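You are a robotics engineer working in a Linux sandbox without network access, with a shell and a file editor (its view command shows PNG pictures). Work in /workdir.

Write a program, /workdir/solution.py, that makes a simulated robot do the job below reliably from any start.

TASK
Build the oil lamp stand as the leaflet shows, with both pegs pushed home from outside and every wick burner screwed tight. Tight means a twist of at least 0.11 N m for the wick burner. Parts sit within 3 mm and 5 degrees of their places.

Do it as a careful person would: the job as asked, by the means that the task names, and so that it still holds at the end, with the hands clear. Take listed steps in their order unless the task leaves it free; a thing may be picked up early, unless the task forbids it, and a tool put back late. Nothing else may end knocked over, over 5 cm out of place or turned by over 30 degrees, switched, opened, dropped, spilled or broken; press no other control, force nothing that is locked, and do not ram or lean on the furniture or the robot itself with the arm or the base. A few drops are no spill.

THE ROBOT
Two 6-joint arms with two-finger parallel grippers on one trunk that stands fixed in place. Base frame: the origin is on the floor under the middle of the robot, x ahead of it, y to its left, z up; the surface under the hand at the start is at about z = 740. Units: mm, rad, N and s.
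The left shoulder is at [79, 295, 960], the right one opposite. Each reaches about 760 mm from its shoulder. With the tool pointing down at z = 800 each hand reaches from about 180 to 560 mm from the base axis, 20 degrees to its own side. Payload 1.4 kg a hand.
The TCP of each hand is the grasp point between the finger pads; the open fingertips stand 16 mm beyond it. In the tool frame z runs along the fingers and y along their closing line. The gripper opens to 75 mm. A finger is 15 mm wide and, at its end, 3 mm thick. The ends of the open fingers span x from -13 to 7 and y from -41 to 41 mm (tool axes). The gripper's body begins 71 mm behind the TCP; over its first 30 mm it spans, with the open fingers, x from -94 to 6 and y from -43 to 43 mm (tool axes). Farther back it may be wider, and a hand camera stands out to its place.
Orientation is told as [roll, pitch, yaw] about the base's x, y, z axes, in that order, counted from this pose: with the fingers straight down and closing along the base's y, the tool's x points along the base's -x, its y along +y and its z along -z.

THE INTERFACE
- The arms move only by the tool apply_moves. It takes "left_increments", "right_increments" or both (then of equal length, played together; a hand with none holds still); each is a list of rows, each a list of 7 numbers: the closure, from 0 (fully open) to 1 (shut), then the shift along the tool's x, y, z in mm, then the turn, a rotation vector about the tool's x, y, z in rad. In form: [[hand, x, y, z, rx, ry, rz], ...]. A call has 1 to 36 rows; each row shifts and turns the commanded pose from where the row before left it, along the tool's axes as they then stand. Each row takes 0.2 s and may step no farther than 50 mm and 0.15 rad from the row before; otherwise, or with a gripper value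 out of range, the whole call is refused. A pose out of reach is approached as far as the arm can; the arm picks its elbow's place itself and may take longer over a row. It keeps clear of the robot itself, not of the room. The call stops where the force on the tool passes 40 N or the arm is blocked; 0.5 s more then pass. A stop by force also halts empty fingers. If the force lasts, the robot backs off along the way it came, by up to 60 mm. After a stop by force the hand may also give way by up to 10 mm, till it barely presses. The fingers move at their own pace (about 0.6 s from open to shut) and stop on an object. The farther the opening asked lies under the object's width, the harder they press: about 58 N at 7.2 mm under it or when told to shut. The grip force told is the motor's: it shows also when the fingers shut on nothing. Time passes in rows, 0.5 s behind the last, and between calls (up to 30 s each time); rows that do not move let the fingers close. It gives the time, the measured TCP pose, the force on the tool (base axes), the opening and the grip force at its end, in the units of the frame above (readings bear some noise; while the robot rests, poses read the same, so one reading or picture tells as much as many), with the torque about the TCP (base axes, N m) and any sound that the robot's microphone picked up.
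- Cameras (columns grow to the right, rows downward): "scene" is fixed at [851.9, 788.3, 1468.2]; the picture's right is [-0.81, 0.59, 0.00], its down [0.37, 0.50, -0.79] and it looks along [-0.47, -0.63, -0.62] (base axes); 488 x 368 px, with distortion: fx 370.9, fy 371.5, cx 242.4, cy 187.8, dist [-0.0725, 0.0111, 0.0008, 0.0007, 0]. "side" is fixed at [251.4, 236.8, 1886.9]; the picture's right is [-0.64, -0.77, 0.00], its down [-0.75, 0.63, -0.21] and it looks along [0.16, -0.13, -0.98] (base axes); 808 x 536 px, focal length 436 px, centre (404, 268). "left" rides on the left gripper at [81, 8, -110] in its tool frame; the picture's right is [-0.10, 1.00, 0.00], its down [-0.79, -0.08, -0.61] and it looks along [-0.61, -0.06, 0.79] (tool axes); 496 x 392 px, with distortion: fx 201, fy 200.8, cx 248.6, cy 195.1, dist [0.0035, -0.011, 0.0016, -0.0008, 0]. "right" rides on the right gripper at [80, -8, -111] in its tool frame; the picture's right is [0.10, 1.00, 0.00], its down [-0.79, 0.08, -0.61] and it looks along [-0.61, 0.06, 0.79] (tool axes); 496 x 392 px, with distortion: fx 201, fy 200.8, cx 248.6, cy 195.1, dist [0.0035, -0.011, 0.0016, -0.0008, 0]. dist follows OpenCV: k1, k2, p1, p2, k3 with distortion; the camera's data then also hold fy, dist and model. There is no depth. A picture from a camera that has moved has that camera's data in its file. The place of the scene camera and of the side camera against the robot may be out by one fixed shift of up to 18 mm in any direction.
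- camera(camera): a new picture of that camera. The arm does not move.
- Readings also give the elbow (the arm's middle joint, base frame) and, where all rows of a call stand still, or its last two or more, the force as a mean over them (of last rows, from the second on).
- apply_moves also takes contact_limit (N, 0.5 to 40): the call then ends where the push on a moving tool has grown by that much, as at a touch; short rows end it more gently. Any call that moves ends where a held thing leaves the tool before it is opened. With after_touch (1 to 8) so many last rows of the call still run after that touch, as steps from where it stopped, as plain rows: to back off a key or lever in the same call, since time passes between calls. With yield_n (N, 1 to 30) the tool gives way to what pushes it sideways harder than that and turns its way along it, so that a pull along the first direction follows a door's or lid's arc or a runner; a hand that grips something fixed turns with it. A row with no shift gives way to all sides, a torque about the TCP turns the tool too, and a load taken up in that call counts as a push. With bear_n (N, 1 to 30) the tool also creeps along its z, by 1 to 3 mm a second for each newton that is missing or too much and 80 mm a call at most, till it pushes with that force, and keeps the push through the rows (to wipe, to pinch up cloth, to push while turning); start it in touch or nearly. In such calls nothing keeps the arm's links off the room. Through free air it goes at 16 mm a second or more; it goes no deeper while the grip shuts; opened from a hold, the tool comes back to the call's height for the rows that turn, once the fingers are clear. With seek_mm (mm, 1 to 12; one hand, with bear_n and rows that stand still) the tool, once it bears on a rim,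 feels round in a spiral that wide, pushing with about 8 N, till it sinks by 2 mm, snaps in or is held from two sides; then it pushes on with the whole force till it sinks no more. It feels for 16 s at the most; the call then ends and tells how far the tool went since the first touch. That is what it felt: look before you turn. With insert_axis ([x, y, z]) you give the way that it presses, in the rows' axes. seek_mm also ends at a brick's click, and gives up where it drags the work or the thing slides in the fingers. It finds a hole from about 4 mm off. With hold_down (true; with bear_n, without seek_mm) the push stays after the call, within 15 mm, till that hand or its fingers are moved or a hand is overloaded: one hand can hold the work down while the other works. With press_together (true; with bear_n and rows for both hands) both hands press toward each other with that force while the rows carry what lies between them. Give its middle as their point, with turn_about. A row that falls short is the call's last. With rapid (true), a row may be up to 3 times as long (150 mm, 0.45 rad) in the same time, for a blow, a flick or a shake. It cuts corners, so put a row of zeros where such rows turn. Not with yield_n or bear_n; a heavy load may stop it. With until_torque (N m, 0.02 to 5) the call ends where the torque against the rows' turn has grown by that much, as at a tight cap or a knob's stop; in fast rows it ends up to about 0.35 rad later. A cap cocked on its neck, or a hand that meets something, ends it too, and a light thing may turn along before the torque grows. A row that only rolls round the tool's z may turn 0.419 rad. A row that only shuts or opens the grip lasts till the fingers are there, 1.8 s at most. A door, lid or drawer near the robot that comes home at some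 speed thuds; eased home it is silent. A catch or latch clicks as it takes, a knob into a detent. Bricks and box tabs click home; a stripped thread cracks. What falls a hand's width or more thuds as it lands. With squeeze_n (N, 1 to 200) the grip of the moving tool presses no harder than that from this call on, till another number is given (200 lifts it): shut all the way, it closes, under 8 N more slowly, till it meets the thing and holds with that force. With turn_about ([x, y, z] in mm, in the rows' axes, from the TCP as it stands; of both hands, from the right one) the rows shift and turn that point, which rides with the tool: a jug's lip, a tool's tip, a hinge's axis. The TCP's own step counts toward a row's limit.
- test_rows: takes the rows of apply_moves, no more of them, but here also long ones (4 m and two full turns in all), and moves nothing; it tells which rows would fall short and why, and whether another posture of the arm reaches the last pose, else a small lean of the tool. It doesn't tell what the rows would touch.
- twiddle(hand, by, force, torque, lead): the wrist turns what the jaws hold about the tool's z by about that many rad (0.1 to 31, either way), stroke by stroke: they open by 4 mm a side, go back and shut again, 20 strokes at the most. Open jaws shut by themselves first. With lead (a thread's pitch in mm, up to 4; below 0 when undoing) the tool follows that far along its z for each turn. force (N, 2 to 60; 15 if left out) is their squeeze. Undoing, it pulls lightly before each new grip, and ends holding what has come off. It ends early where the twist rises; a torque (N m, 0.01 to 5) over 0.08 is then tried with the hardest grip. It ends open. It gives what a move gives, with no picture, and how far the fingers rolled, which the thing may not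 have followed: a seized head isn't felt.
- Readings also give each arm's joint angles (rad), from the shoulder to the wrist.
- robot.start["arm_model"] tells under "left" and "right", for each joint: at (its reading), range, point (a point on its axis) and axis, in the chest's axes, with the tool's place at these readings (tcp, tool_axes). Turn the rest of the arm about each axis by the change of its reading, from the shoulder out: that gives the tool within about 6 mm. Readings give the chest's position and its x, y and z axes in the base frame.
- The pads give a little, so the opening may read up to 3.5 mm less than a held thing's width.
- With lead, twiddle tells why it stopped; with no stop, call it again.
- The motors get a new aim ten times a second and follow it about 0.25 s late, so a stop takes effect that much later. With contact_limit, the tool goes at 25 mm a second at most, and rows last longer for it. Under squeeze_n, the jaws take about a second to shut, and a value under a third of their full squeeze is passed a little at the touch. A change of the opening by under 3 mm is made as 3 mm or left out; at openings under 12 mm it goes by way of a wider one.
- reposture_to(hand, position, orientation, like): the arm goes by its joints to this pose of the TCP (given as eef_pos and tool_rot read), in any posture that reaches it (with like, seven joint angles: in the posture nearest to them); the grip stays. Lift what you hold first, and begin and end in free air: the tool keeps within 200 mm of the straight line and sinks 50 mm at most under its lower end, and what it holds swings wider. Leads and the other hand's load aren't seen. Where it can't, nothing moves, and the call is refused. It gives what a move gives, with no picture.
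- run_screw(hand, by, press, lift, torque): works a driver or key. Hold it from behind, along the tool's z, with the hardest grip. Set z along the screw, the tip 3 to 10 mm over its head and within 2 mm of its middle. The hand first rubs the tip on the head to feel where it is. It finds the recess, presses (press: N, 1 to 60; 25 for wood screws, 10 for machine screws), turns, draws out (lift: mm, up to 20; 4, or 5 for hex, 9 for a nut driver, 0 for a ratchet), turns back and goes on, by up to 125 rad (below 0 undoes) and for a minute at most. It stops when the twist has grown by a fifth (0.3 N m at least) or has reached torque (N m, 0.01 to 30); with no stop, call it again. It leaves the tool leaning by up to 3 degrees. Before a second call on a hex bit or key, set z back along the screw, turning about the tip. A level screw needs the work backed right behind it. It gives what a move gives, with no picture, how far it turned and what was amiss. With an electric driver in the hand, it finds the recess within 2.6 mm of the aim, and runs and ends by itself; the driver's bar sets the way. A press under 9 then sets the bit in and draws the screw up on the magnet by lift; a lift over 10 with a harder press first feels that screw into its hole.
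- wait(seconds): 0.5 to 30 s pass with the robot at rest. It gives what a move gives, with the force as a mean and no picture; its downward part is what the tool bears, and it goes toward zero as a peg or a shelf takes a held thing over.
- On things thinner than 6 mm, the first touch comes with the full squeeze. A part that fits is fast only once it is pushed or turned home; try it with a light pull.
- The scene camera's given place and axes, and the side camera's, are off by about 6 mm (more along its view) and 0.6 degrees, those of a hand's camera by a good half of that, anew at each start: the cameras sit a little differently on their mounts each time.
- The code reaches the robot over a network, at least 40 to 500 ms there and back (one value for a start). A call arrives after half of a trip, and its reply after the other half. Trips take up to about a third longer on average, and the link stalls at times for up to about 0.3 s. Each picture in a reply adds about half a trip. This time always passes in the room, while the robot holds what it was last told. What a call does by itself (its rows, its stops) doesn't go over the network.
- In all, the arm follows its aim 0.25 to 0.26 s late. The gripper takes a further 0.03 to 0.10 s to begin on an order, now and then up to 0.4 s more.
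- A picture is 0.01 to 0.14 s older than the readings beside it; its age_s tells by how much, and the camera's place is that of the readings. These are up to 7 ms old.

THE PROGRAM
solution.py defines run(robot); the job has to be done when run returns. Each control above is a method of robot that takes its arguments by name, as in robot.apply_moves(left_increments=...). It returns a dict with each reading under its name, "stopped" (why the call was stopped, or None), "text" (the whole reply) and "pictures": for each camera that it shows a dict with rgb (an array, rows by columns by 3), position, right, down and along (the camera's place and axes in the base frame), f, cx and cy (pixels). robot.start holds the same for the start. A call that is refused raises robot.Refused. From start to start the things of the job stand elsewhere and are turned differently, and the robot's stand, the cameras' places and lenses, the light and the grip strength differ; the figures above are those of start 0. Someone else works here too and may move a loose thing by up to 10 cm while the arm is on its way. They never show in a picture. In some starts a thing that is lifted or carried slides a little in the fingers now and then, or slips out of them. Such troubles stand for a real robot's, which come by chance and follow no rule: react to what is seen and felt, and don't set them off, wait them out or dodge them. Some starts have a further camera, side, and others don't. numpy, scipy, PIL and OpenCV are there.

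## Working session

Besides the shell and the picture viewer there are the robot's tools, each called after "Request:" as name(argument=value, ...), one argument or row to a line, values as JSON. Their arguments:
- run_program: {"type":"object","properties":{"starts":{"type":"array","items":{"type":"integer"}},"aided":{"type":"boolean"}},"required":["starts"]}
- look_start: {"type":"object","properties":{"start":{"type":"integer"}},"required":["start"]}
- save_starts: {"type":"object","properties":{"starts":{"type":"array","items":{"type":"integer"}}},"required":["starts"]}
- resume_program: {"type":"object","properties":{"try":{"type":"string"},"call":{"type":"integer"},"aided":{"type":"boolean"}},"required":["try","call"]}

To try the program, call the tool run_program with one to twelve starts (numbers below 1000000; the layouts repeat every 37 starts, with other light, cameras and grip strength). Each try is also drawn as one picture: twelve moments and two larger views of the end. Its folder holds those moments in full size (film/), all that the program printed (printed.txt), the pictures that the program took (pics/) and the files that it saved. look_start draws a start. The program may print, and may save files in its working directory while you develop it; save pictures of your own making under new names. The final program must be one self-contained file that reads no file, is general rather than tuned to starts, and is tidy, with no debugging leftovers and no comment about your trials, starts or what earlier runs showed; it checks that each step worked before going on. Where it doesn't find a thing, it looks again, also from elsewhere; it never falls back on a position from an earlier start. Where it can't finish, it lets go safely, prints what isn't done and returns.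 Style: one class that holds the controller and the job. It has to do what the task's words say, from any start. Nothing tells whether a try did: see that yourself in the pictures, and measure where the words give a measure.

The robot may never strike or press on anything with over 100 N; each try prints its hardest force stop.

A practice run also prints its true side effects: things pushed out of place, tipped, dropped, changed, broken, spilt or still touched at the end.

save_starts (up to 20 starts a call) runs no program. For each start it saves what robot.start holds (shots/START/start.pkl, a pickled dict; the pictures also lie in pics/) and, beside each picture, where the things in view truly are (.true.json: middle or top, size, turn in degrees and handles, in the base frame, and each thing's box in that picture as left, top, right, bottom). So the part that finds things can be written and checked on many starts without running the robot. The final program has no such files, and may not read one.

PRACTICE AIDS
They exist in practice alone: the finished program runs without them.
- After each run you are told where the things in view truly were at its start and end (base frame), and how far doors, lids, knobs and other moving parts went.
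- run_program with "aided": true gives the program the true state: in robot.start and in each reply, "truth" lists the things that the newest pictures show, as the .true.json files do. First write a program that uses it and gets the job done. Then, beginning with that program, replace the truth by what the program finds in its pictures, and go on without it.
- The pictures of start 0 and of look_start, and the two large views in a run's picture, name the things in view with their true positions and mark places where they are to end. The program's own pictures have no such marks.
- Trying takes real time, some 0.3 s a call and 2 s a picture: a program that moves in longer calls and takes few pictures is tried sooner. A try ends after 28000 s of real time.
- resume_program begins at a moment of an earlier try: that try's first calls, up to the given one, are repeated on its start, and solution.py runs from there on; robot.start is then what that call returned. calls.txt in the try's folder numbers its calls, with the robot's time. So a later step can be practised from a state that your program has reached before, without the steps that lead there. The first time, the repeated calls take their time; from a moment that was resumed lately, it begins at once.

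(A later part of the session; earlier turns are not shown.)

```bash
cd /workdir && cat src/b_see.py
```

```text
# ---------------------------------------------------------------- pictures

# Hue range in degrees and least saturation of each material, counted from the table's colour.
COLOURS = {"walnut": (41, 72, 0.3), "beech": (26, 40, 0.42), "warm": (5, 72, 0.35),
           "yellow": (5, 27, 0.5), "green": (-78, -25, 0.25), "glass": (15, 65, 0.14)}


def camera_pose(picture):
    axes = np.column_stack([picture[key] for key in ("right", "down", "along")])
    return pose(Rotation.from_matrix(axes).as_matrix(), picture["position"])


def view_of(picture, frame):
    raw = picture["rgb"].astype(np.float32)
    image, light = (cv2.GaussianBlur(each, (0, 0), 0.6) for each in (raw, (raw / 255) ** 1.7))
    logs = np.log(image + 10)
    return Record(frame=frame, image=image, light=light, size=np.array(image.shape[1::-1]), maps={},
                  focal=np.array([picture["f"], picture.get("fy", picture["f"])]),
                  centre=np.array([picture["cx"], picture["cy"]]),
                  lens=np.array(picture.get("dist", np.zeros(5)), float),
                  chroma=logs[..., ::2] - logs[..., 1:2],
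                  covered=np.zeros(image.shape[:2], np.uint8))


def depth(view, points):
    return (points - view.frame[:3, 3]) @ view.frame[:3, 2]


def project(view, points):
    local = (points - view.frame[:3, 3]) @ view.frame[:3, :3]
    flat = local[..., :2] / np.maximum(local[..., 2:], 1e-3)
    flat /= np.maximum(np.abs(flat).max(-1, keepdims=True) / 8, 1)
    x, y = np.clip(flat[..., 0], -1.4, 1.4), np.clip(flat[..., 1], -1.1, 1.1)
    k1, k2, p1, p2, k3 = view.lens
    square = x * x + y * y
    flat *= (1 + square * (k1 + square * (k2 + square * k3)))[..., None]
    flat += np.stack([2 * p1 * x * y + p2 * (square + 2 * x * x),
                      2 * p2 * x * y + p1 * (square + 2 * y * y)], -1)
    return flat * view.focal + view.centre


def on_level(view, pixels, height):
    """Where the rays of these pixels meet a level plane."""
    matrix = np.diag([*view.focal, 1.0])
    matrix[:2, 2] = view.centre
    flat = cv2.undistortPoints(np.reshape(pixels, (-1, 1, 2)).astype(float), matrix, view.lens)[:, 0]
    rays = np.column_stack([flat, np.ones(len(flat))]) @ view.frame[:3, :3].T
    return view.frame[:3, 3] + rays * (height - view.frame[2, 3]) / np.minimum(rays[:, 2:], -1e-3)


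def read(image, pixels):
    grid = np.asarray(pixels, np.float32).reshape(len(pixels), -1, 2)
    values = cv2.remap(image, grid, None, cv2.INTER_LINEAR, borderMode=cv2.BORDER_REPLICATE)
    return values.reshape(pixels.shape[:-1] + image.shape[2:])


def in_sight(view, points):
    pixels = project(view, points)
    inside = (depth(view, points) > 30) & ((pixels > 4) & (pixels < view.size - 5)).all(-1)
    columns, rows = np.clip(np.rint(pixels), 0, view.size - 1).astype(int).T
    return inside & (view.covered[rows, columns] == 0)


def fill(mask, pixels):
    cv2.fillPoly(mask, [np.rint(pixels * 8).astype(np.int32)], 1, shift=3)


def widened(mask, pixels):
    return cv2.dilate(mask, cv2.getStructuringElement(cv2.MORPH_ELLIPSE, (2 * pixels + 1,) * 2))


def likeness(view, colour):
    """For each pixel, how well it matches a material, from 0 to 1."""
    if colour not in view.maps:
        red, blue = (view.chroma - view.table).transpose(2, 0, 1)
        if colour == "black":
            match = ramp(view.image.mean(2), 100, 50) * ramp(np.hypot(red - 0.17, blue + 0.19), 0.22, 0.12)
        elif colour == "cloth":
            shade = 0.08 * ramp(view.image.mean(2), 70, 45)
            match = ramp(cv2.blur(np.hypot(red, blue) - shade, (3, 3)), 0.17, 0.09)
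        else:
            low, high, least = COLOURS[colour]
            hue = np.degrees(np.arctan2(red, -blue))
            match = (ramp(hue, low - 4, low + 2) * ramp(hue, high + 4, high - 2)
                     * ramp(np.hypot(red, blue), 0.7 * least, 1.3 * least))
        view.maps[colour] = match.astype(np.float32)
    return view.maps[colour]


def edge_tensor(view, blur):
    if blur not in view.maps:
        image = cv2.GaussianBlur(view.image, (0, 0), blur)
        across, down = (cv2.Sobel(image, -1, *order) * (blur + 1) / 8 for order in ((1, 0), (0, 1)))
        view.maps[blur] = np.dstack([(across ** 2).sum(2), (across * down).sum(2), (down ** 2).sum(2)])
    return view.maps[blur]


def edge_samples(view, form, frame, blockers, spacing=2.5):
    """Evenly spaced points on the edges that a shape at this pose shows to the camera."""
    eye = view.frame[:3, 3]
    rows = visible_edges(form, apply(inverse(frame), eye[None])[0])
    points = apply(frame, rows[:, :3])
    sunk = points[:, 2] < TABLE + CLOTH
    points[sunk, 2] = TABLE + CLOTH
    pixels = project(view, points)
    along, out = (project(view, points + 0.2 * rows[:, at:at + 3] @ frame[:3, :3].T) - pixels
                  for at in (3, 6))
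    normals = unit(along) @ [[0, 1], [-1, 0]]
    normals *= np.where((out * normals).sum(1) < 0, -1, 1)[:, None]
    steps = np.cumsum(np.minimum(np.linalg.norm(along, axis=1) * 10 / spacing, 1))
    spaced = np.diff(np.floor(steps), prepend=0) > 0
    keep = np.flatnonzero(spaced & in_sight(view, points))
    if form.colour != "glass":
        spaced[keep] = ~hidden(points[keep], eye, solids_of([(form, frame)]))
        keep = keep[spaced[keep]]
    keep = keep[~hidden(points[keep], eye, blockers)]
    points = points[keep]
    slopes = np.stack([(project(view, points + 0.1 * axis) - pixels[keep]) * 10 for axis in (X, Y, Z)], -1)
    return Record(count=len(keep), share=len(keep) / max(spaced.sum(), 1), pixels=pixels[keep],
                  normals=normals[keep], sort=rows[keep, 9], weight=np.where(sunk[keep], 0.4, 1.0),
                  motion=np.concatenate([slopes, np.cross((points - frame[:3, 3])[:, None], slopes)], -1))


def search(view, form, frame, covariance, blockers, random):
    """The step, within this uncertainty, that best lays a shape over the picture."""
    values, vectors = np.linalg.eigh(covariance)
    root, step = vectors * np.sqrt(np.maximum(values, 0)), np.zeros(6)
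    samples = edge_samples(view, form, frame, blockers)
    if samples.count < 8:
        return step
    pick = np.unique(np.linspace(0, samples.count - 1, 90).astype(int))
    motion, normals, sort = samples.motion[pick] @ root, samples.normals[pick], samples.sort[pick]
    values, vectors = np.linalg.eigh(np.einsum("nia,nib->ab", motion, motion) / len(pick))
    sizes = np.sqrt(np.maximum(values, 1e-9))
    if sizes.max() < 1:
        return step
    motion, colour = (motion @ vectors).reshape(-1, 6), likeness(view, form.colour)
    squares = np.column_stack([normals[:, 0] ** 2, 2 * normals.prod(1), normals[:, 1] ** 2])
    pool = random.normal(size=(int(np.clip(25 * np.maximum(sizes, 1).prod(), 150, 1500)), 6))
    pool *= np.minimum(sizes, 1.3)
    pool[0], grain = 0, max(sizes.max() / 3, 1.0)
    while True:
        pixels = samples.pixels[pick] + (pool @ motion.T).reshape(len(pool), -1, 2)
        probe = np.clip(grain, 2, 5) * normals
        contrast = (read(colour, pixels - probe) - read(colour, pixels + probe)) * (sort == OUTLINE)
        tensor = read(edge_tensor(view, 1.0 if grain < 2 else 2.0), pixels)
        strength = np.sqrt(np.maximum((tensor * squares).sum(2), 0))
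        score = (0.7 * contrast + strength / (strength + 12)).mean(1) - 0.006 * (pool ** 2).sum(1)
        best = pool[np.argsort(-score)[:12]]
        if grain < 0.8:
            return root @ vectors @ best[0]
        noise = random.normal(size=(240, 6)) * np.minimum(grain / sizes, 0.6 * np.minimum(sizes, 1))
        pool, grain = np.concatenate([best, np.tile(best, (20, 1)) + noise]), grain / 1.8


def find_edges(view, samples, colour, reach):
    """For each sample, the offset of the best edge along its normal, and that edge's weight."""
    offsets = np.arange(-reach - 2, reach + 3)
    normals = samples.normals[:, None]
    pixels = samples.pixels[:, None] + offsets[:, None] * normals
    bands = pixels + np.arange(-1, 2)[:, None, None, None] * normals @ [[0, 1], [-1, 0]]
    change, light = (profile[:, 2:] - profile[:, :-2]
                     for profile in (read(image, bands).mean(0) for image in (view.image, view.light)))
    size, light = np.linalg.norm(change, axis=2)[:, 1:-1], np.linalg.norm(light, axis=2)
    match = read(likeness(view, colour), pixels)
    sort = samples.sort[:, None]
    favour = np.where(sort == OUTLINE, np.clip(0.6 + match[:, :-4] - match[:, 4:], 0.2, 1.3),
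                      np.where((sort == RIM) & (change.sum(2)[:, 1:-1] > 0), 0.1, 1))
    crest = (light[:, 1:-1] >= light[:, :-2]) & (light[:, 1:-1] > light[:, 2:]) & (size > 5)
    score = crest * favour * size / (size + 15) * np.exp(-(offsets[2:-2] / reach) ** 2)
    rows, best = np.arange(samples.count), score.argmax(1)
    before, peak, after = (light[rows, best + k] for k in range(3))
    offset = offsets[2 + best] + 0.5 * (before - after) / np.minimum(before - 2 * peak + after, -1e-9)
    weight = (size / (size + 15) * np.minimum(favour * 1.7, 1))[rows, best]
    return np.where(score[rows, best] > 0, offset, reach), weight * (score[rows, best] > 0)


def fit(view, form, frame, covariance, blockers, random):
    """Fits a shape near a pose. Gives the step found, in information form, and its support."""
    step = search(view, form, frame, covariance, blockers, random)
    step += search(view, form, nudged(frame, step), covariance / 25, blockers, random)
    for reach in (3, 2):
        samples = edge_samples(view, form, nudged(frame, step), blockers)
        if samples.count < 8:
            return None
        offsets, weights = find_edges(view, samples, form.colour, reach)
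        slopes = np.einsum("ni,nia->na", samples.normals, samples.motion)
        wanted = offsets + slopes @ step
        swell = (samples.sort != CREASE) * 1.0  # blur may fatten a shape
        misses = offsets
        for scale in (reach / 2,) * 3 + (reach / 3,) * 3:
            trust = 1.5 * weights * samples.weight / (1 + (misses / scale) ** 2) ** 2
            trust /= 1 + samples.count / 200
            fat = swell * trust / (swell ** 2 @ trust + 12)
            weighted = slopes.T * trust - np.outer(slopes.T @ fat, swell * trust)
            information, pull = weighted @ slopes, weighted @ wanted
            step = covariance @ np.linalg.solve(np.eye(6) + information @ covariance, pull)
            misses = wanted - slopes @ step
            misses -= swell * (fat @ misses)
    hits = ramp(np.abs(misses), 1.3, 0.7) * ramp(weights, 0.15, 0.45)
    counts = np.where(samples.sort == CREASE, 0.3, 1.0) * samples.weight
    inside = read(likeness(view, form.colour), (samples.pixels - 2 * samples.normals)[:, None])[:, 0]
    outline = samples.sort == OUTLINE
    facing = counts * unit(slopes[:, :3] @ frame[:3, :3]).T ** 2  # how far each edge faces each axis
    return Record(step=step, information=information, pull=pull, count=samples.count,
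                  share=samples.share, support=hits @ counts / counts.sum(),
                  weakest=((facing @ hits + 2) / (facing.sum(1) + 2)).min(),
                  colour=inside[outline].mean() if outline.any() else 0.5,
                  error=np.sqrt(hits @ misses ** 2 / max(hits.sum(), 1)))


def silhouette(view, bodies):
    mask = np.zeros_like(view.covered)
    for form, frame in bodies:
        for corners in (apply(frame, hull) for hull in form.hulls):
            if depth(view, corners).max() > 30:
                fill(mask, cv2.convexHull(np.float32(project(view, corners)))[:, 0])
    return mask


def centroid(mask):
    moments = cv2.moments(mask, True)
    return np.array([moments["m10"], moments["m01"]]) / max(moments["m00"], 1)


def backdrop(view, known):
    """The wide stretches of a picture that show neither the table nor a known part."""
    foreign = np.uint8((likeness(view, "cloth") < 0.5) & (known == 0)) | view.covered
    core = cv2.distanceTransform(foreign, cv2.DIST_L2, 3) > 35
    return np.uint8(cv2.distanceTransform(np.uint8(~core), cv2.DIST_L2, 3) < 36)


def patches(view, colour, ignored):
    """Masks of the patches of one colour that border on the table."""
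    match = np.uint8(ndimage.binary_fill_holes(likeness(view, colour) > 0.5)) & (1 - ignored)
    count, labels, stats, _ = cv2.connectedComponentsWithStats(
        cv2.morphologyEx(match, cv2.MORPH_OPEN, np.ones((3, 3), np.uint8)))
    for label in np.flatnonzero(stats[1:, 4] >= 50) + 1:
        patch = np.uint8(labels == label)
        border = (widened(patch, 5) > widened(patch, 3)) & (ignored == 0)
        opaque = np.median(np.hypot(*(view.chroma[patch > 0] - view.table).T)) > 0.55
        if border.any() and likeness(view, "cloth")[border].mean() > 0.25 and not (colour == "glass" and opaque):
            yield patch


def propose(view, kind, patch, ignored, level):
    """The resting poses in which a part best covers a patch, each with its overlap."""
    form, counted, area, result = SHAPES[kind], 1 - ignored, cv2.countNonZero(patch), []
    flat = on_level(view, np.argwhere(patch)[::1 + area // 300, ::-1], level + 10)[:, :2]
    along = np.linalg.eigh(np.cov(flat.T))[1][:, 1]
    for family in RESTS[kind]:
        family = spin(np.arctan2(along[1], along[0]) * Z) @ family
        height = level + apply(family[0], form.solids[:1, :3])[0, 2]
        place = aim = on_level(view, centroid(patch), height)[0] * [1, 1, 0] + level * Z
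        if not (140 < aim[0] < 900 and abs(aim[1]) < 800):
            continue
        scored = []
        for rest, _ in itertools.product(family, range(3 if len(family) < 3 or area > 3000 else 2)):
            mask = silhouette(view, [(form, shift(place) @ rest)]) & counted
            size, common = cv2.countNonZero(mask), cv2.countNonZero(mask & patch)
            if not scored and not area / 4 < size < area * 4:
                break
            scored.append((common / (size + area - common), shift(place) @ rest))
            place = place + (aim - on_level(view, centroid(mask if size else patch), height)[0]) * [1, 1, 0]
        result += sorted(scored, key=lambda each: each[0])[-1:]
    return result


# ---------------------------------------------------------------- what else stands on the table

CELL, CORNER = 8.0, np.array([120, -800, TABLE])
CELLS = CORNER + CELL * np.moveaxis(np.indices((100, 200, 36)), 0, -1).astype(np.float32)


def carve(views, bodies):
    """Which cells show table, and how high something unknown can stand on each of them."""
    free = np.zeros(CELLS.shape[:3], bool)
    lit, foreign, top = np.zeros((3, *CELLS.shape[:2]), np.uint8)
    for view in views:
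        known = widened(silhouette(view, bodies), 3) | view.covered
        cloth = cv2.erode(view.cloth & (1 - view.covered), np.ones((3, 3), np.uint8))
        classes = cloth * (1 + view.bright) + 3 * (1 - (view.cloth | known))
        pixels = np.float32(project(view, CELLS.reshape(len(CELLS), -1, 3)))
        seen = cv2.remap(classes, pixels, None, cv2.INTER_NEAREST).reshape(free.shape)
        seen *= depth(view, CELLS) > 30
        free |= (seen == 1) | (seen == 2)
        lit += seen[..., 0] == 2
        foreign += seen[..., 0] == 3
    labels = ndimage.label(ndimage.binary_opening(free[..., 0], iterations=2))[0]
    widest = np.argwhere((labels == np.bincount(labels[labels > 0]).argmax())
                         & ndimage.binary_opening(lit, iterations=2))
    fill(top, cv2.convexHull(widest[:, ::-1].copy())[:, 0])
    heights = np.where(free.any(2), free.argmax(2), free.shape[2]) * CELL
    unknown = (foreign >= 2) & (heights > 0) & ndimage.binary_erosion(top, iterations=3)
    return top, heights * ndimage.binary_opening(unknown, np.ones((3, 3)))


def sample(grid, points):
    cells = ((points - CORNER) / CELL).T[:grid.ndim]
    return ndimage.map_coordinates(grid, cells, order=1, cval=99)
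```

```bash
cd /workdir && cat src/c_est.py
```

```text
# ---------------------------------------------------------------- controller and job

OFFSETS = np.array([9, 7, 6, 35, 35, 40]) * 1e-3  # how far the joints' zeros may be out
GIVE = np.array([0, -2, -1, -19, -4, 0]) * 1e-3  # how they usually yield to the hand's weight
PLAY = np.array([1.2, 1.2, 1.5, 2.5, 2.5, 3.0]) * 1e-3  # joint error that no calibration explains
MODEL_ERROR = spread(0.12, 0.0012)
STANDOFF, SLACK = 45.0, 9.0  # how far the hand stops short of a part, and each finger beside it
LIFT = 15 * Z
PITCH = 2.0
# Where each hand looks over the table from: x, y, heading and tilt.
LOOKOUTS = [(320, 190, -0.3, 0.1), (300, 130, -0.9, 0.1), (420, 140, -0.6, 0.25), (510, 200, -0.25, 0.25),
            (490, 430, 0, 0.2), (330, 520, 0.8, 0.15), (270, 300, 0.9, 0.05), (300, 390, 0.1, 0.1)]
SQUEEZE = {"post": 40, "rail": 45, "peg": 45, "green": 25, "yellow": 25, "burner": 30, "chimney": 12,
           "finial": 35}


class Setback(Exception):
    """A step did not go as planned."""


class LampStand:
    """The controller of both arms, and the job."""

    def __init__(self, robot):
        self.robot, self.reading = robot, robot.start
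        self.random = np.random.default_rng(0)
        self.covariance, self.nodes, self.things = np.zeros((0, 0)), [], []
        self.steps, self.hints, self.upset = leaflet(), [], False
        self.table_top = np.zeros(CELLS.shape[:2])
        self.note_clutter(170.0 * (CELLS[:, :, 0, 0] > 200))
        self.arms = [self.new_arm("left", 1), self.new_arm("right", -1)]

    # ------------------------------------------------------------ estimation

    def new_node(self, covariance, **fields):
        """Adds six unknowns to the filter: a frame on a parent, or one value for each joint."""
        count = len(self.covariance)
        self.covariance = np.pad(self.covariance, (0, 6))
        self.covariance[count:, count:] = covariance
        self.nodes.append(Record(at=slice(count, count + 6), **fields))
        return self.nodes[-1]

    def new_arm(self, name, side):
        """An arm of unknown errors. These are known to leave the TCP true at its home place."""
        read_pose = self.read_pose(name)
        arm = Record(name=name, side=side, joints=backward(side, aimed([310, 300 * side, 960], 0, 0)),
                     mount=inverse(read_pose) @ camera_pose(self.reading["pictures"][name]),
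                     table=np.float32([-0.15, 0.09]), lead=np.array([-STICTION, STICTION]),
                     closure=0.0, load=None, parked=False)
        arm.offset, arm.give, arm.play = (
            self.new_node(np.diag(size ** 2), value=mean)
            for size, mean in ((OFFSETS, np.zeros(6)), (np.abs(GIVE) + 0.003, GIVE), (PLAY, np.zeros(6))))
        arm.foot = self.new_node(spread([20, 20, 8], 0.003), parent=None, frame=shift(shoulder(side)))
        arm.tool = self.new_node(spread(2, 0.012), parent=arm, frame=np.eye(4))
        arm.camera = self.new_node(spread([2.5, 2, 3.5], 0.005), parent=arm.tool, frame=arm.mount)
        arm.image = self.new_node(spread(0, 0), parent=None, frame=np.eye(4))  # of what it holds
        tool, slopes = self.locate(arm.tool)
        information = np.diag([0.4, 0.4, 0.4, 0, 0, 0])
        self.update(slopes, information, information @ difference(forward(side, arm.joints), tool))
        self.note_joints(arm, backward(side, read_pose))
        arm.aim = arm.joints.copy()
        return arm

    def true_joints(self, arm, joints):
        return joints + arm.offset.value + arm.play.value + arm.give.value * sag(joints)

    def locate(self, node):
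        """The pose of a node in the room, and how it depends on the filter's unknowns."""
        if node is None:
            return np.eye(4), np.zeros((6, len(self.covariance)))
        is_arm = hasattr(node, "joints")
        parent, slopes = self.locate(node.foot if is_arm else node.parent)
        if is_arm:
            joints = self.true_joints(node, node.joints)
            frame = parent @ shift(-shoulder(node.side)) @ forward(node.side, joints)
            turns = jacobian(node.side, joints)
            own = [(node.offset, turns), (node.play, turns),
                   (node.give, turns * sag(joints))]
        else:
            frame, own = parent @ node.frame, [(node, np.eye(6))]
        slopes = lever(frame[:3, 3] - parent[:3, 3]) @ slopes
        for unknown, effect in own:
            slopes[:, unknown.at] += twice(parent[:3, :3]) @ effect
        return frame, slopes

    def where(self, node):
        return self.locate(node)[0]

    def relative(self, node, other):
        """The pose of a node, and how its place against another node depends on the unknowns."""
        (frame, slopes), (origin, others) = self.locate(node), self.locate(other)
        return frame, slopes - lever(frame[:3, 3] - origin[:3, 3]) @ others

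    def update(self, slopes, information, pull):
        """One Kalman step, with a measurement in information form."""
        cross = self.covariance @ slopes.T
        gain = cross @ np.linalg.inv(np.eye(6) + information @ (slopes @ cross + MODEL_ERROR))
        self.covariance -= gain @ information @ cross.T
        self.covariance = (self.covariance + self.covariance.T) / 2
        steps = gain @ pull
        for node in self.nodes:
            if hasattr(node, "value"):
                node.value = node.value + steps[node.at]
            else:
                node.frame = nudged(node.frame, steps[node.at])

    def loosen(self, node, covariance):
        """Makes a node less certain, by a covariance in the room's axes."""
        axes = twice(self.where(node.parent)[:3, :3])
        self.covariance[node.at, node.at] += axes.T @ covariance @ axes

    def attach(self, node, parent):
        """Lets a node ride on another from now on, where it now is."""
        frame, slopes = self.relative(node, parent)
        origin = self.where(parent)
        change = np.eye(len(self.covariance))
        change[node.at] = twice(origin[:3, :3].T) @ slopes
        self.covariance = change @ self.covariance @ change.T
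        node.parent, node.frame = parent, inverse(origin) @ frame

    def assume(self, node, parent, frame, covariance):
        """Forgets where a node was and puts it at a frame on a parent."""
        self.covariance[node.at], self.covariance[:, node.at] = 0, 0
        node.parent, node.frame = parent, frame
        self.loosen(node, covariance)

    def note_joints(self, arm, joints):
        """Takes over new joint readings; the play changes as the joints travel."""
        travel = np.abs(joints - arm.joints)
        kept = np.exp(-travel / 0.4 - travel.sum() / 1.5)
        arm.joints, arm.play.value = joints, arm.play.value * kept
        self.covariance[arm.play.at] *= kept[:, None]
        self.covariance[:, arm.play.at] *= kept
        self.covariance[arm.play.at, arm.play.at] += np.diag((1 - kept ** 2) * PLAY ** 2)

    def new_thing(self, kind, frame, covariance):
        thing = self.new_node(covariance, kind=kind, shape=SHAPES[kind], parent=None, frame=frame,
                              eyes=[], trusted=False, misses=0, votes=0, seen=None, seat=None)
        self.things.append(thing)
        return thing

    def forget(self, thing):
        for node in self.nodes:
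            if getattr(node, "parent", None) is thing:
                self.attach(node, None)
        self.things.remove(thing)
        self.nodes.remove(thing)
        self.covariance = np.delete(np.delete(self.covariance, thing.at, 0), thing.at, 1)
        for index, node in enumerate(self.nodes):
            node.at = slice(6 * index, 6 * index + 6)

    def sure(self, kind):
        """The parts of a kind that were seen from enough places."""
        return [thing for thing in self.things if thing.kind == kind and thing.trusted]

    def missing(self):
        return [kind for kind, count in COUNTS.items() if len(self.sure(kind)) < count]

    # ------------------------------------------------------------ seeing

    def gap(self, arm):
        return float(self.reading[arm.name + "_finger_gap"])

    def picture(self, arm):
        return self.robot.camera(camera=arm.name)["pictures"][arm.name]

    def view(self, arm, picture):
        """The view that a picture of a hand camera gives, with both hands masked out."""
        self.note_joints(arm, backward(arm.side, camera_pose(picture) @ inverse(arm.mount)))
        view = view_of(picture, self.where(arm.camera))
        view.arm, tool, gap = arm, self.where(arm.tool), self.gap(arm)
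        slider = np.array([[7, 23, -68.5], [7, -35, -68.5], [7, -35, -90], [7, 23, -90]]) + gap / 2 * Y
        housing = np.array([[-5, -44, -72], [-5, 44, -72], [-5, 50, -130], [-5, -50, -130]])
        for corners in (*on_fingers(FINGER, gap), slider * [1, arm.side, 1], housing):
            fill(view.covered, project(view, apply(tool, corners)))
        other = self.other(arm)
        for *centre, radius in np.column_stack(self.balls(other, other.joints, self.gap(other))):
            away = depth(view, np.array(centre))
            if away > 40:
                cv2.circle(view.covered, np.rint(project(view, np.array(centre))).astype(int).tolist(),
                           int((radius + 6) * view.focal[0] / away), 1, -1)
        view.covered = widened(view.covered, 3)
        self.note_table(view)
        return view

    def note_table(self, view):
        """Finds the blue of the table, which all other colours are counted from."""
        grid = np.mgrid[220:760:10, -480:480:10, TABLE:TABLE + 1].reshape(3, -1).T
        values = read(view.chroma, project(view, grid)[:, None])[:, 0]
        values = values[in_sight(view, grid) & (values[:, 1] - values[:, 0] > 0.14)]
        if len(values) > 150:
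            view.arm.table = np.median(values, 0)
        view.table = view.arm.table

    def calibrate_camera(self, view):
        """Finds where the camera sits on the hand, from the outline of the fingers."""
        frame, slopes = self.relative(view.arm.tool, view.arm.camera)
        bare = Record(**{**vars(view), "covered": np.zeros_like(view.covered)})
        found = fit(bare, finger_shape(self.gap(view.arm)), frame,
                    slopes @ self.covariance @ slopes.T + MODEL_ERROR, solids_of([]), self.random)
        if found and found.support > 0.6:
            self.update(slopes, found.information / 4, found.pull / 4)
            view.frame = self.where(view.arm.camera)
        return found

    def blockers(self, but):
        return solids_of([(thing.shape, self.where(thing)) for thing in self.things
                          if thing is not but and thing.kind != "chimney"])

    def match(self, view, thing, doubt=0):
        """Fits one thing to a view, within its own uncertainty and some further doubt."""
        view.frame = self.where(view.arm.camera)
        frame, slopes = self.relative(view.arm.image if thing is view.arm.load else thing, view.arm.camera)
        covariance = slopes @ self.covariance @ slopes.T + MODEL_ERROR + doubt
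        found = fit(view, thing.shape, frame, covariance, self.blockers(thing), self.random)
        if found:
            found.slopes = slopes
            found.good = (found.support > 0.5 and found.weakest > 0.35 and found.colour > 0.3
                          and found.step @ np.linalg.solve(covariance, found.step) < 25
                          and found.count * found.support > 14)
        return found

    def measure(self, view, thing, doubt=0):
        """Lets the filter learn from a thing in a view, if it is there."""
        found = thing.seen = self.match(view, thing, doubt)
        if not (found and found.good):
            return False
        self.loosen(thing, np.zeros((6, 6)) + 4 * doubt)
        self.update(found.slopes, found.information, found.pull)
        view.frame = self.where(view.arm.camera)
        if found.support > 0.62 and found.share > 0.5:
            thing.misses = 0
            if all(np.linalg.norm(view.frame[:3, 3] - eye) > 60 for eye in thing.eyes):
                thing.eyes = thing.eyes[-4:] + [view.frame[:3, 3]]
                thing.trusted |= len(thing.eyes) >= (5 if self.toppled(thing) else 2)
        if thing.kind == "finial" and thing.parent is None and self.upright(thing):
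            self.orient(view, thing)
        return True

    def orient(self, view, finial):
        """Turns the finial as its outline in all views so far suggests; edges alone may mislead."""
        frames = shift(finial.frame[:3, 3]) @ turns(36)[:18]
        match = (likeness(view, finial.shape.colour) - 0.5) * (1 - view.covered)
        finial.votes = finial.votes + np.array(
            [match[silhouette(view, [(finial.shape, frame)]) > 0].sum() for frame in frames])
        best = frames[finial.votes.argmax()]
        if abs(best[:3, 0] @ finial.frame[:3, 1]) > 0.25:
            finial.frame = best
            self.loosen(finial, spread(0, [0, 0, 0.15]))

    def sliding(self, thing, size, turn):
        """The doubt about a thing that may have been moved along what it rests on."""
        return spread([size, size, 0], [0, 0, turn * (thing.kind not in ROUND or not self.upright(thing))])

    def upright(self, thing):
        return abs(self.where(thing)[2, 2]) > 0.9

    def toppled(self, thing):
        """Whether a part rests in a way that is unusual for it."""
        return thing.kind != "finial" and self.upright(thing) == (thing.kind == "peg")

    def state(self):
        return self.covariance.copy(), [dict(vars(node)) for node in self.nodes]

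    def restore(self, state):
        self.covariance = state[0].copy()
        for node, fields in zip(self.nodes, state[1]):
            vars(node).update(fields)

    def track(self, view):
        """Measures all things in a view. In doubt, the match that most of them agree with counts."""
        sizes = []
        for thing in self.things:
            points = apply(self.where(thing), thing.shape.skin)
            sizes.append(in_sight(view, points).sum() / np.linalg.norm(points - view.frame[:3, 3], axis=1).mean())
            thing.seen = None
        things = [self.things[index] for index in np.argsort(sizes)[::-1] if sizes[index] > 0.01]
        slopes = [self.relative(thing, view.arm.camera)[1][:3] for thing in things]
        if all(np.trace(each @ self.covariance @ each.T) < 7 ** 2 for each in slopes[:3]):
            for thing in things:
                self.measure(view, thing)
            return
        start, outcomes = self.state(), []
        for first in sorted(things, key=lambda thing: thing.kind in ("base", "rail", "chimney"))[:6]:
            self.restore(start)
            rest = [thing for thing in [first] + [thing for thing in things if thing is not first]
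                    if not self.measure(view, thing)]
            rest = [thing for thing in rest if not self.measure(view, thing) and self.amiss(thing)]
            outcomes.append((sum(thing.seen.support for thing in things if self.found(thing)), self.state()))
            if len(rest) <= len(things) / 6:
                break
        self.restore(max(outcomes, key=lambda each: each[0])[1])
        view.frame = self.where(view.arm.camera)

    def found(self, thing):
        return bool(thing.seen and thing.seen.good)

    def amiss(self, thing):
        """Whether the last view should have shown a thing well, and did not."""
        return bool(thing.seen and not thing.seen.good and thing.seen.share > 0.6 and thing.seen.count > 18)

    def weed(self):
        """Forgets the loose parts that are not where they were thought to be."""
        for thing in [thing for thing in self.things if self.amiss(thing) and thing.parent is None]:
            thing.misses += 3 if thing.seen.colour < 0.2 else 2 if thing.seen.support < 0.45 else 0
            if not thing.trusted:
                self.forget(thing)
            elif thing.misses > 5 and thing.kind not in ("base", "rail"):
                self.lose(thing)
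        for thing in sorted(self.things, key=lambda thing: len(thing.eyes)):
            if thing.seen and thing.parent is None and thing.kind not in ("base", "rail") and self.clashes(thing):
                self.forget(thing)

    def clashes(self, thing):
        points = apply(self.where(thing), np.vstack([thing.shape.skin, thing.shape.solids[:, :3]]))
        return distance(points, solids_of(self.bodies(thing))).min() < -5

    def lose(self, thing):
        self.hints += [self.where(thing)[:3, 3]] * 3
        self.forget(thing)

    def guess(self, view, kinds, patch, ignored):
        """Adds the part that explains a patch best, if one does."""
        guesses = sorted(((overlap, kind, frame) for kind in kinds
                          for overlap, frame in propose(view, kind, patch, ignored, TABLE) if overlap > 0.5),
                         key=lambda each: -each[0])
        best, choice = 0.66, None
        for overlap, kind, rest in guesses[:4]:
            blind = kind == "finial" and rest[2, 2] > 0.9  # the patch may not show how it is turned
            for frame in rest @ turns(10)[:5 if blind else 1]:
                thing = self.new_thing(kind, frame, spread(0.1, 0.002))
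                away = np.linalg.norm((frame - view.frame)[:3, 3])
                found = self.match(view, thing, self.sliding(thing, away / 50, 0.2 if blind else 0.12))
                if (found and found.good and np.linalg.eigvalsh(found.information[:2, :2])[0] > 0.05
                        and not self.clashes(thing)):
                    score = found.support + (overlap - 0.75) / 4 - 0.1 * self.toppled(thing)
                    if score > best:
                        best, choice = score, (kind, nudged(frame, found.step * [1, 1, 0, 0, 0, 1]))
                self.forget(thing)
        if choice:
            thing = self.new_thing(*choice, spread(0.1, 0.002))
            self.measure(view, thing, self.sliding(thing, 4, 0.1))
        elif guesses:
            self.hints.insert(0, guesses[0][2][:3, 3])

    def discover(self, view):
        """Looks for the missing parts among the patches that no known part accounts for."""
        for colour in COLOURS:
            kinds = [kind for kind in self.missing() if SHAPES[kind].colour == colour]
            if not kinds:
                continue
            known = widened(silhouette(view, self.bodies()), 2)
            ignored = known | view.covered
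            if {"base", "rail"} <= {thing.kind for thing in self.things}:
                ignored |= backdrop(view, known)
            for patch in patches(view, colour, ignored):
                self.guess(view, kinds, patch, ignored)
        for thing in list(self.things):
            if not thing.trusted and thing.kind not in self.missing():
                self.forget(thing)

    def look(self, arm, picture=None):
        view = self.view(arm, picture or self.picture(arm))
        self.track(view)
        stand = [seat.thing for seat in self.seats() if seat.thing]
        if sum(map(self.amiss, stand)) > sum(map(self.found, stand)):
            self.loosen(stand[0], self.sliding(stand[0], 8, 0.03))
            self.track(view)
        view.found, view.amiss = sum(map(self.found, self.things)), sum(map(self.amiss, self.things))
        self.weed()
        self.discover(view)
        return view

    def note_clutter(self, heights):
        """Keeps the distance of each cell from the unknown things, which stand this high."""
        near = distance(CELLS[:, :, 1].reshape(-1, 3), solids_of(self.bodies())) < 10
        self.heights = heights * ~near.reshape(heights.shape)
        empty = CELLS[..., 2] >= TABLE + self.heights[..., None]
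        empty[-1, -1, 0] = False
        self.clutter = np.float32(ndimage.distance_transform_edt(empty) * CELL - CELL)
```

```bash
cd /workdir && cat src/d_mov.py
```

```text
    # ------------------------------------------------------------ reach and clearance

    def other(self, arm):
        return self.arms[arm is self.arms[0]]

    def reach(self, arm, tools, spare=0.03):
        """The joint readings that truly put the tool at these poses; NaN where none do."""
        foot = arm.foot.frame @ shift(-shoulder(arm.side))
        true = backward(arm.side, inverse(foot) @ tools @ inverse(arm.tool.frame))
        joints = true - arm.offset.value - arm.play.value
        for _ in range(2):
            joints = joints + true - self.true_joints(arm, joints)
        inside = ((joints > LOWEST + spare) & (joints < HIGHEST - spare)).all(-1)
        return np.where((inside & (joints[..., 2] > 0.38 + 2 * spare))[..., None], joints, np.nan)

    def frames(self, arm, joints):
        """The true displacement of the links, and the true pose of the tool."""
        foot = arm.foot.frame @ shift(-shoulder(arm.side))
        frames = foot @ links(arm.side, self.true_joints(arm, joints))
        return frames, frames[..., 5, :, :] @ TOOL @ arm.tool.frame

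    def balls(self, arm, joints, gap, load=None):
        """Centres and radii of balls that cover the arm, and what it carries."""
        frames, tool = self.frames(arm, joints)
        hand = [hand_balls(gap)]
        if load:
            hand.append(np.pad(apply(load.frame, load.shape.skin), ((0, 0), (0, 1))))
        groups = [(tool, np.concatenate(hand))]
        groups += [(frames[..., index, :, :], rows) for index, rows in LINK_BALLS.items()]
        return (np.concatenate([apply(frame, rows[:, :3]) for frame, rows in groups], -2),
                np.concatenate([rows[:, 3] for _, rows in groups]))

    def bodies(self, *but):
        return [(thing.shape, self.where(thing)) for thing in self.things if thing not in but]

    def clearance(self, arm, joints, gap, solids, load=None):
        """For each posture, the least room between the arm and anything else."""
        centres, radii = self.balls(arm, joints, gap, load)
        points = centres.reshape(-1, 3)
        room = np.minimum(distance(points, solids), points[:, 2] - TABLE + 2)
        room = np.minimum(room, sample(self.clutter, points))
        return (room.reshape(centres.shape[:-1]) - radii).min(-1)

    def obstacles(self, arm):
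        """All that a moving arm has to keep off: the things, the trunk and the other arm."""
        other = self.other(arm)
        centres, radii = self.balls(other, other.joints, self.gap(other))
        limbs = [(Record(solids=[np.r_[centre, [radius + 15] * 3, 1]]), np.eye(4))
                 for centre, radius in zip(centres, radii) if radius > 25]
        return solids_of(self.bodies(arm.load) + TRUNK + limbs)

    def route(self, arm, goal, gap):
        """Postures that lead the arm to a goal, clear of everything."""
        solids, ends = self.obstacles(arm), np.array([arm.joints, goal])
        tools = self.frames(arm, ends)[1]
        inward = unit((shoulder(arm.side) - tools[:, :3, 3]) * [1, 1, 0])
        moves = [shift(up * Z + back * inward) @ tools
                 for up in (25, 60, 110, 170, 240) for back in (0, 50, 120, 200)]
        swings = self.random.uniform(*np.sort(ends[:, 0]) + [-0.3, 0.3], 40) * -arm.side
        places = shoulder(arm.side) + apply(spin(swings[:, None] * Z), self.random.uniform(
            [[220, 0, -60]], [[520, 0, 160]], (40, 1, 3)))[:, 0]
        moves.append(aimed(places, swings, self.random.uniform(0, 0.9, 40)))
        stops = self.reach(arm, np.concatenate(moves))
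        stops = stops[np.isfinite(stops[:, 0])]
        margin = 22.0
        stops = np.concatenate([ends, stops[self.clearance(arm, stops, gap, solids, arm.load) > 8]])
        tight = np.minimum(self.clearance(arm, ends, gap, solids, arm.load) - 2, margin)
        costs = np.linalg.norm((stops[:, None] - stops) * SWEEP, axis=-1) + 15
        checked = {}
        for least in (margin, 8.0):
            open_costs = costs.copy()
            for _ in range(120):
                before = csgraph.dijkstra(open_costs, indices=1, return_predecessors=True)[1]
                if before[0] < 0:
                    break
                way = [0]
                while way[-1] != 1:
                    way.append(before[way[-1]])
                for leg in zip(way, way[1:]):
                    if leg not in checked:
                        postures = np.linspace(*stops[list(leg)], int(costs[leg] / 10) + 2)
                        away = np.linalg.norm((postures[:, None] - ends) * SWEEP, axis=-1)
                        checked[leg] = (self.clearance(arm, postures, gap, solids, arm.load),
                                        (tight + 0.15 * away).min(1))
                    room, allowed = checked[leg]
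                    if (room < np.minimum(allowed, least)).any():
                        open_costs[leg] = open_costs[leg[::-1]] = np.inf
                        break
                else:
                    return stops[way]
        raise Setback("no clear way for the %s arm" % arm.name)

    # ------------------------------------------------------------ moving

    def read_pose(self, name):
        turn = Rotation.from_euler("xyz", self.reading[name + "_tool_rot"]).as_matrix()
        return pose(turn, self.reading[name + "_eef_pos"]) @ DOWN

    def take(self, reply):
        self.reading = reply
        for arm in self.arms:
            joints = backward(arm.side, self.read_pose(arm.name))
            told = np.delete(reply[arm.name + "_joint angles"], 2)
            self.note_joints(arm, joints if np.abs(joints - told).max() < 0.003 else told)
        return reply

    def send(self, aims, **options):
        """Plays lists of commanded postures, one list for each arm that is to move."""
        paths = [np.vstack([arm.aim, path]) for arm, path in aims]
        while True:
            rows = [rows_between(forward(arm.side, path)) for (arm, _), path in zip(aims, paths)]
            long = np.flatnonzero(np.max([np.linalg.norm(each.reshape(-1, 2, 3), axis=2) / [48, 0.145]
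                                          for each in rows], (0, 2)) > 1)
            if not len(long):
                break
            paths = [np.insert(path, long + 1, (path[long] + path[long + 1]) / 2, 0) for path in paths]
        for first in range(0, len(rows[0]), 36):
            for (arm, _), path, each in zip(aims, paths, rows):
                options[arm.name + "_increments"] = [[arm.closure, *row]
                                                     for row in each[first:first + 36].tolist()]
                arm.aim = path[:first + 37][-1]
            if self.take(self.robot.apply_moves(**options))["stopped"]:
                for arm, _ in aims:
                    self.relax(arm)
                return False
        return True

    def with_lead(self, arm, path):
        """Commands that make the joints follow a path although they stick."""
        pull, result = np.zeros(6), []
        for step, joints in zip(np.diff(path, axis=0, prepend=[arm.joints]), path):
            pull = np.clip(pull + step / 0.0012, -1, 1)
            result.append(joints + arm.lead.mean(0) + pull * (arm.lead[1] - arm.lead[0]) / 2)
        arm.pull = pull
        return np.clip(result, LOWEST + 0.003, HIGHEST - 0.003)

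    def follow(self, ways, pace, learn=True):
        """Moves arms together along lists of postures, at so many mm a row at most."""
        lengths = np.max([np.linalg.norm(np.diff(way, axis=0) * SWEEP, axis=1) for _, way in ways], 0)
        marks = np.r_[0, np.cumsum(lengths + 1e-6)]
        time = np.linspace(0, 1, int(1.5 * marks[-1] / pace) + 3)[1:]
        share = np.r_[time * time * (3 - 2 * time), 1]
        aims = [(arm, self.with_lead(arm, np.column_stack(
            [np.interp(share * marks[-1], marks, column) for column in np.transpose(way)])))
            for arm, way in ways]
        if not self.send(aims):
            raise Setback("the arm met something")
        for arm, way in ways if learn else ():
            short = way[-1] - arm.joints
            if np.abs(short).max() > 0.014:
                self.relax(arm)
            else:
                arm.lead = arm.lead + short * (0.1 + 0.3 * np.array([arm.pull < -0.9, arm.pull > 0.9]))
                arm.lead = np.clip(arm.lead, [-2 * STICTION, 0 * STICTION], [0 * STICTION, 2 * STICTION])

    def relax(self, arm):
        """Commands the arm to be just where it is, after a call that changed its command."""
        arm.aim = arm.joints + arm.lead.mean(0)
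        tool = forward(arm.side, arm.aim)
        self.take(self.robot.reposture_to(
            hand=arm.name, position=tool[:3, 3].tolist(), like=np.insert(arm.aim, 2, 0).tolist(),
            orientation=Rotation.from_matrix((tool @ DOWN)[:3, :3]).as_euler("xyz").tolist()))

    def through(self, arm, tools):
        """The present posture, and those that take the tool on through these poses."""
        way = self.reach(arm, tools, spare=0.0)
        if np.isnan(way).any():
            raise Setback("out of the %s arm's reach" % arm.name)
        return np.vstack([arm.joints, way])

    def glide(self, arm, tool, pace=12.0, learn=True):
        self.follow([(arm, self.through(arm, between(self.where(arm.tool), tool)))], pace, learn)

    def travel(self, arm, tool, gap=None, alone=True):
        if alone:
            self.park(self.other(arm))
        arm.parked, goal = False, self.reach(arm, tool, spare=0.0)
        if np.isnan(goal).any():
            raise Setback("out of the %s arm's reach" % arm.name)
        way = self.route(arm, goal, max(self.gap(arm), gap or 0))
        if gap is not None:
            arm.closure = 1 - gap / OPENING
        self.follow([(arm, way)], 35.0)

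    def park(self, arm):
        if not arm.parked:
            self.travel(arm, aimed([290, 430 * arm.side, 1000], 0.2 * arm.side, 0.15), OPENING, alone=False)
            arm.parked = True

    def miss(self, arm, tool, point=np.eye(4)):
        """The step that a point on the tool still has to make for the tool to be at a pose."""
        return difference(tool @ point, self.where(arm.tool) @ point)

    def settle(self, arm, tool, tolerance, point=np.eye(4), tries=4):
        """Corrects the tool's pose till a point on it is within a tolerance; counts the moves."""
        for count in range(tries):
            if np.linalg.norm(self.miss(arm, tool, point) * [1, 1, 0.5, 25, 25, 25]) < tolerance:
                return count
            self.glide(arm, tool)
        return tries

    def fingers(self, arms, gap, **options):
        for arm in arms:
            arm.closure = float(np.clip(1 - gap / OPENING, 0, 1))
        self.send([(arm, [arm.aim] * 4) for arm in arms], **options)

    def loaded(self, arm, joints, wrench):
        """The command that makes the arm, in a posture, bear on something with a force and torque."""
        torques = wrench @ jacobian(arm.side, self.true_joints(arm, joints))
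        bend = torques / STIFFNESS
        return joints + arm.lead.mean(0) + bend + np.clip(bend / 0.01, -1, 1) * STICTION

    def press(self, pushes):
        """Pushes with (arm, force, point) for a moment, and eases off again."""
        aims = []
        for arm, force, point in pushes:
            wrench = np.r_[force, np.cross(point - self.where(arm.tool)[:3, 3], force)]
            aims.append((arm, [self.loaded(arm, arm.joints, share * wrench)
                               for share in (0.2, 0.4, 0.6, 0.8, 1, 1)]))
        self.send(aims)
        self.send([(arm, np.linspace(arm.aim, arm.joints + arm.lead.mean(0), 4)[1:])
                   for arm, _, _ in pushes])
```

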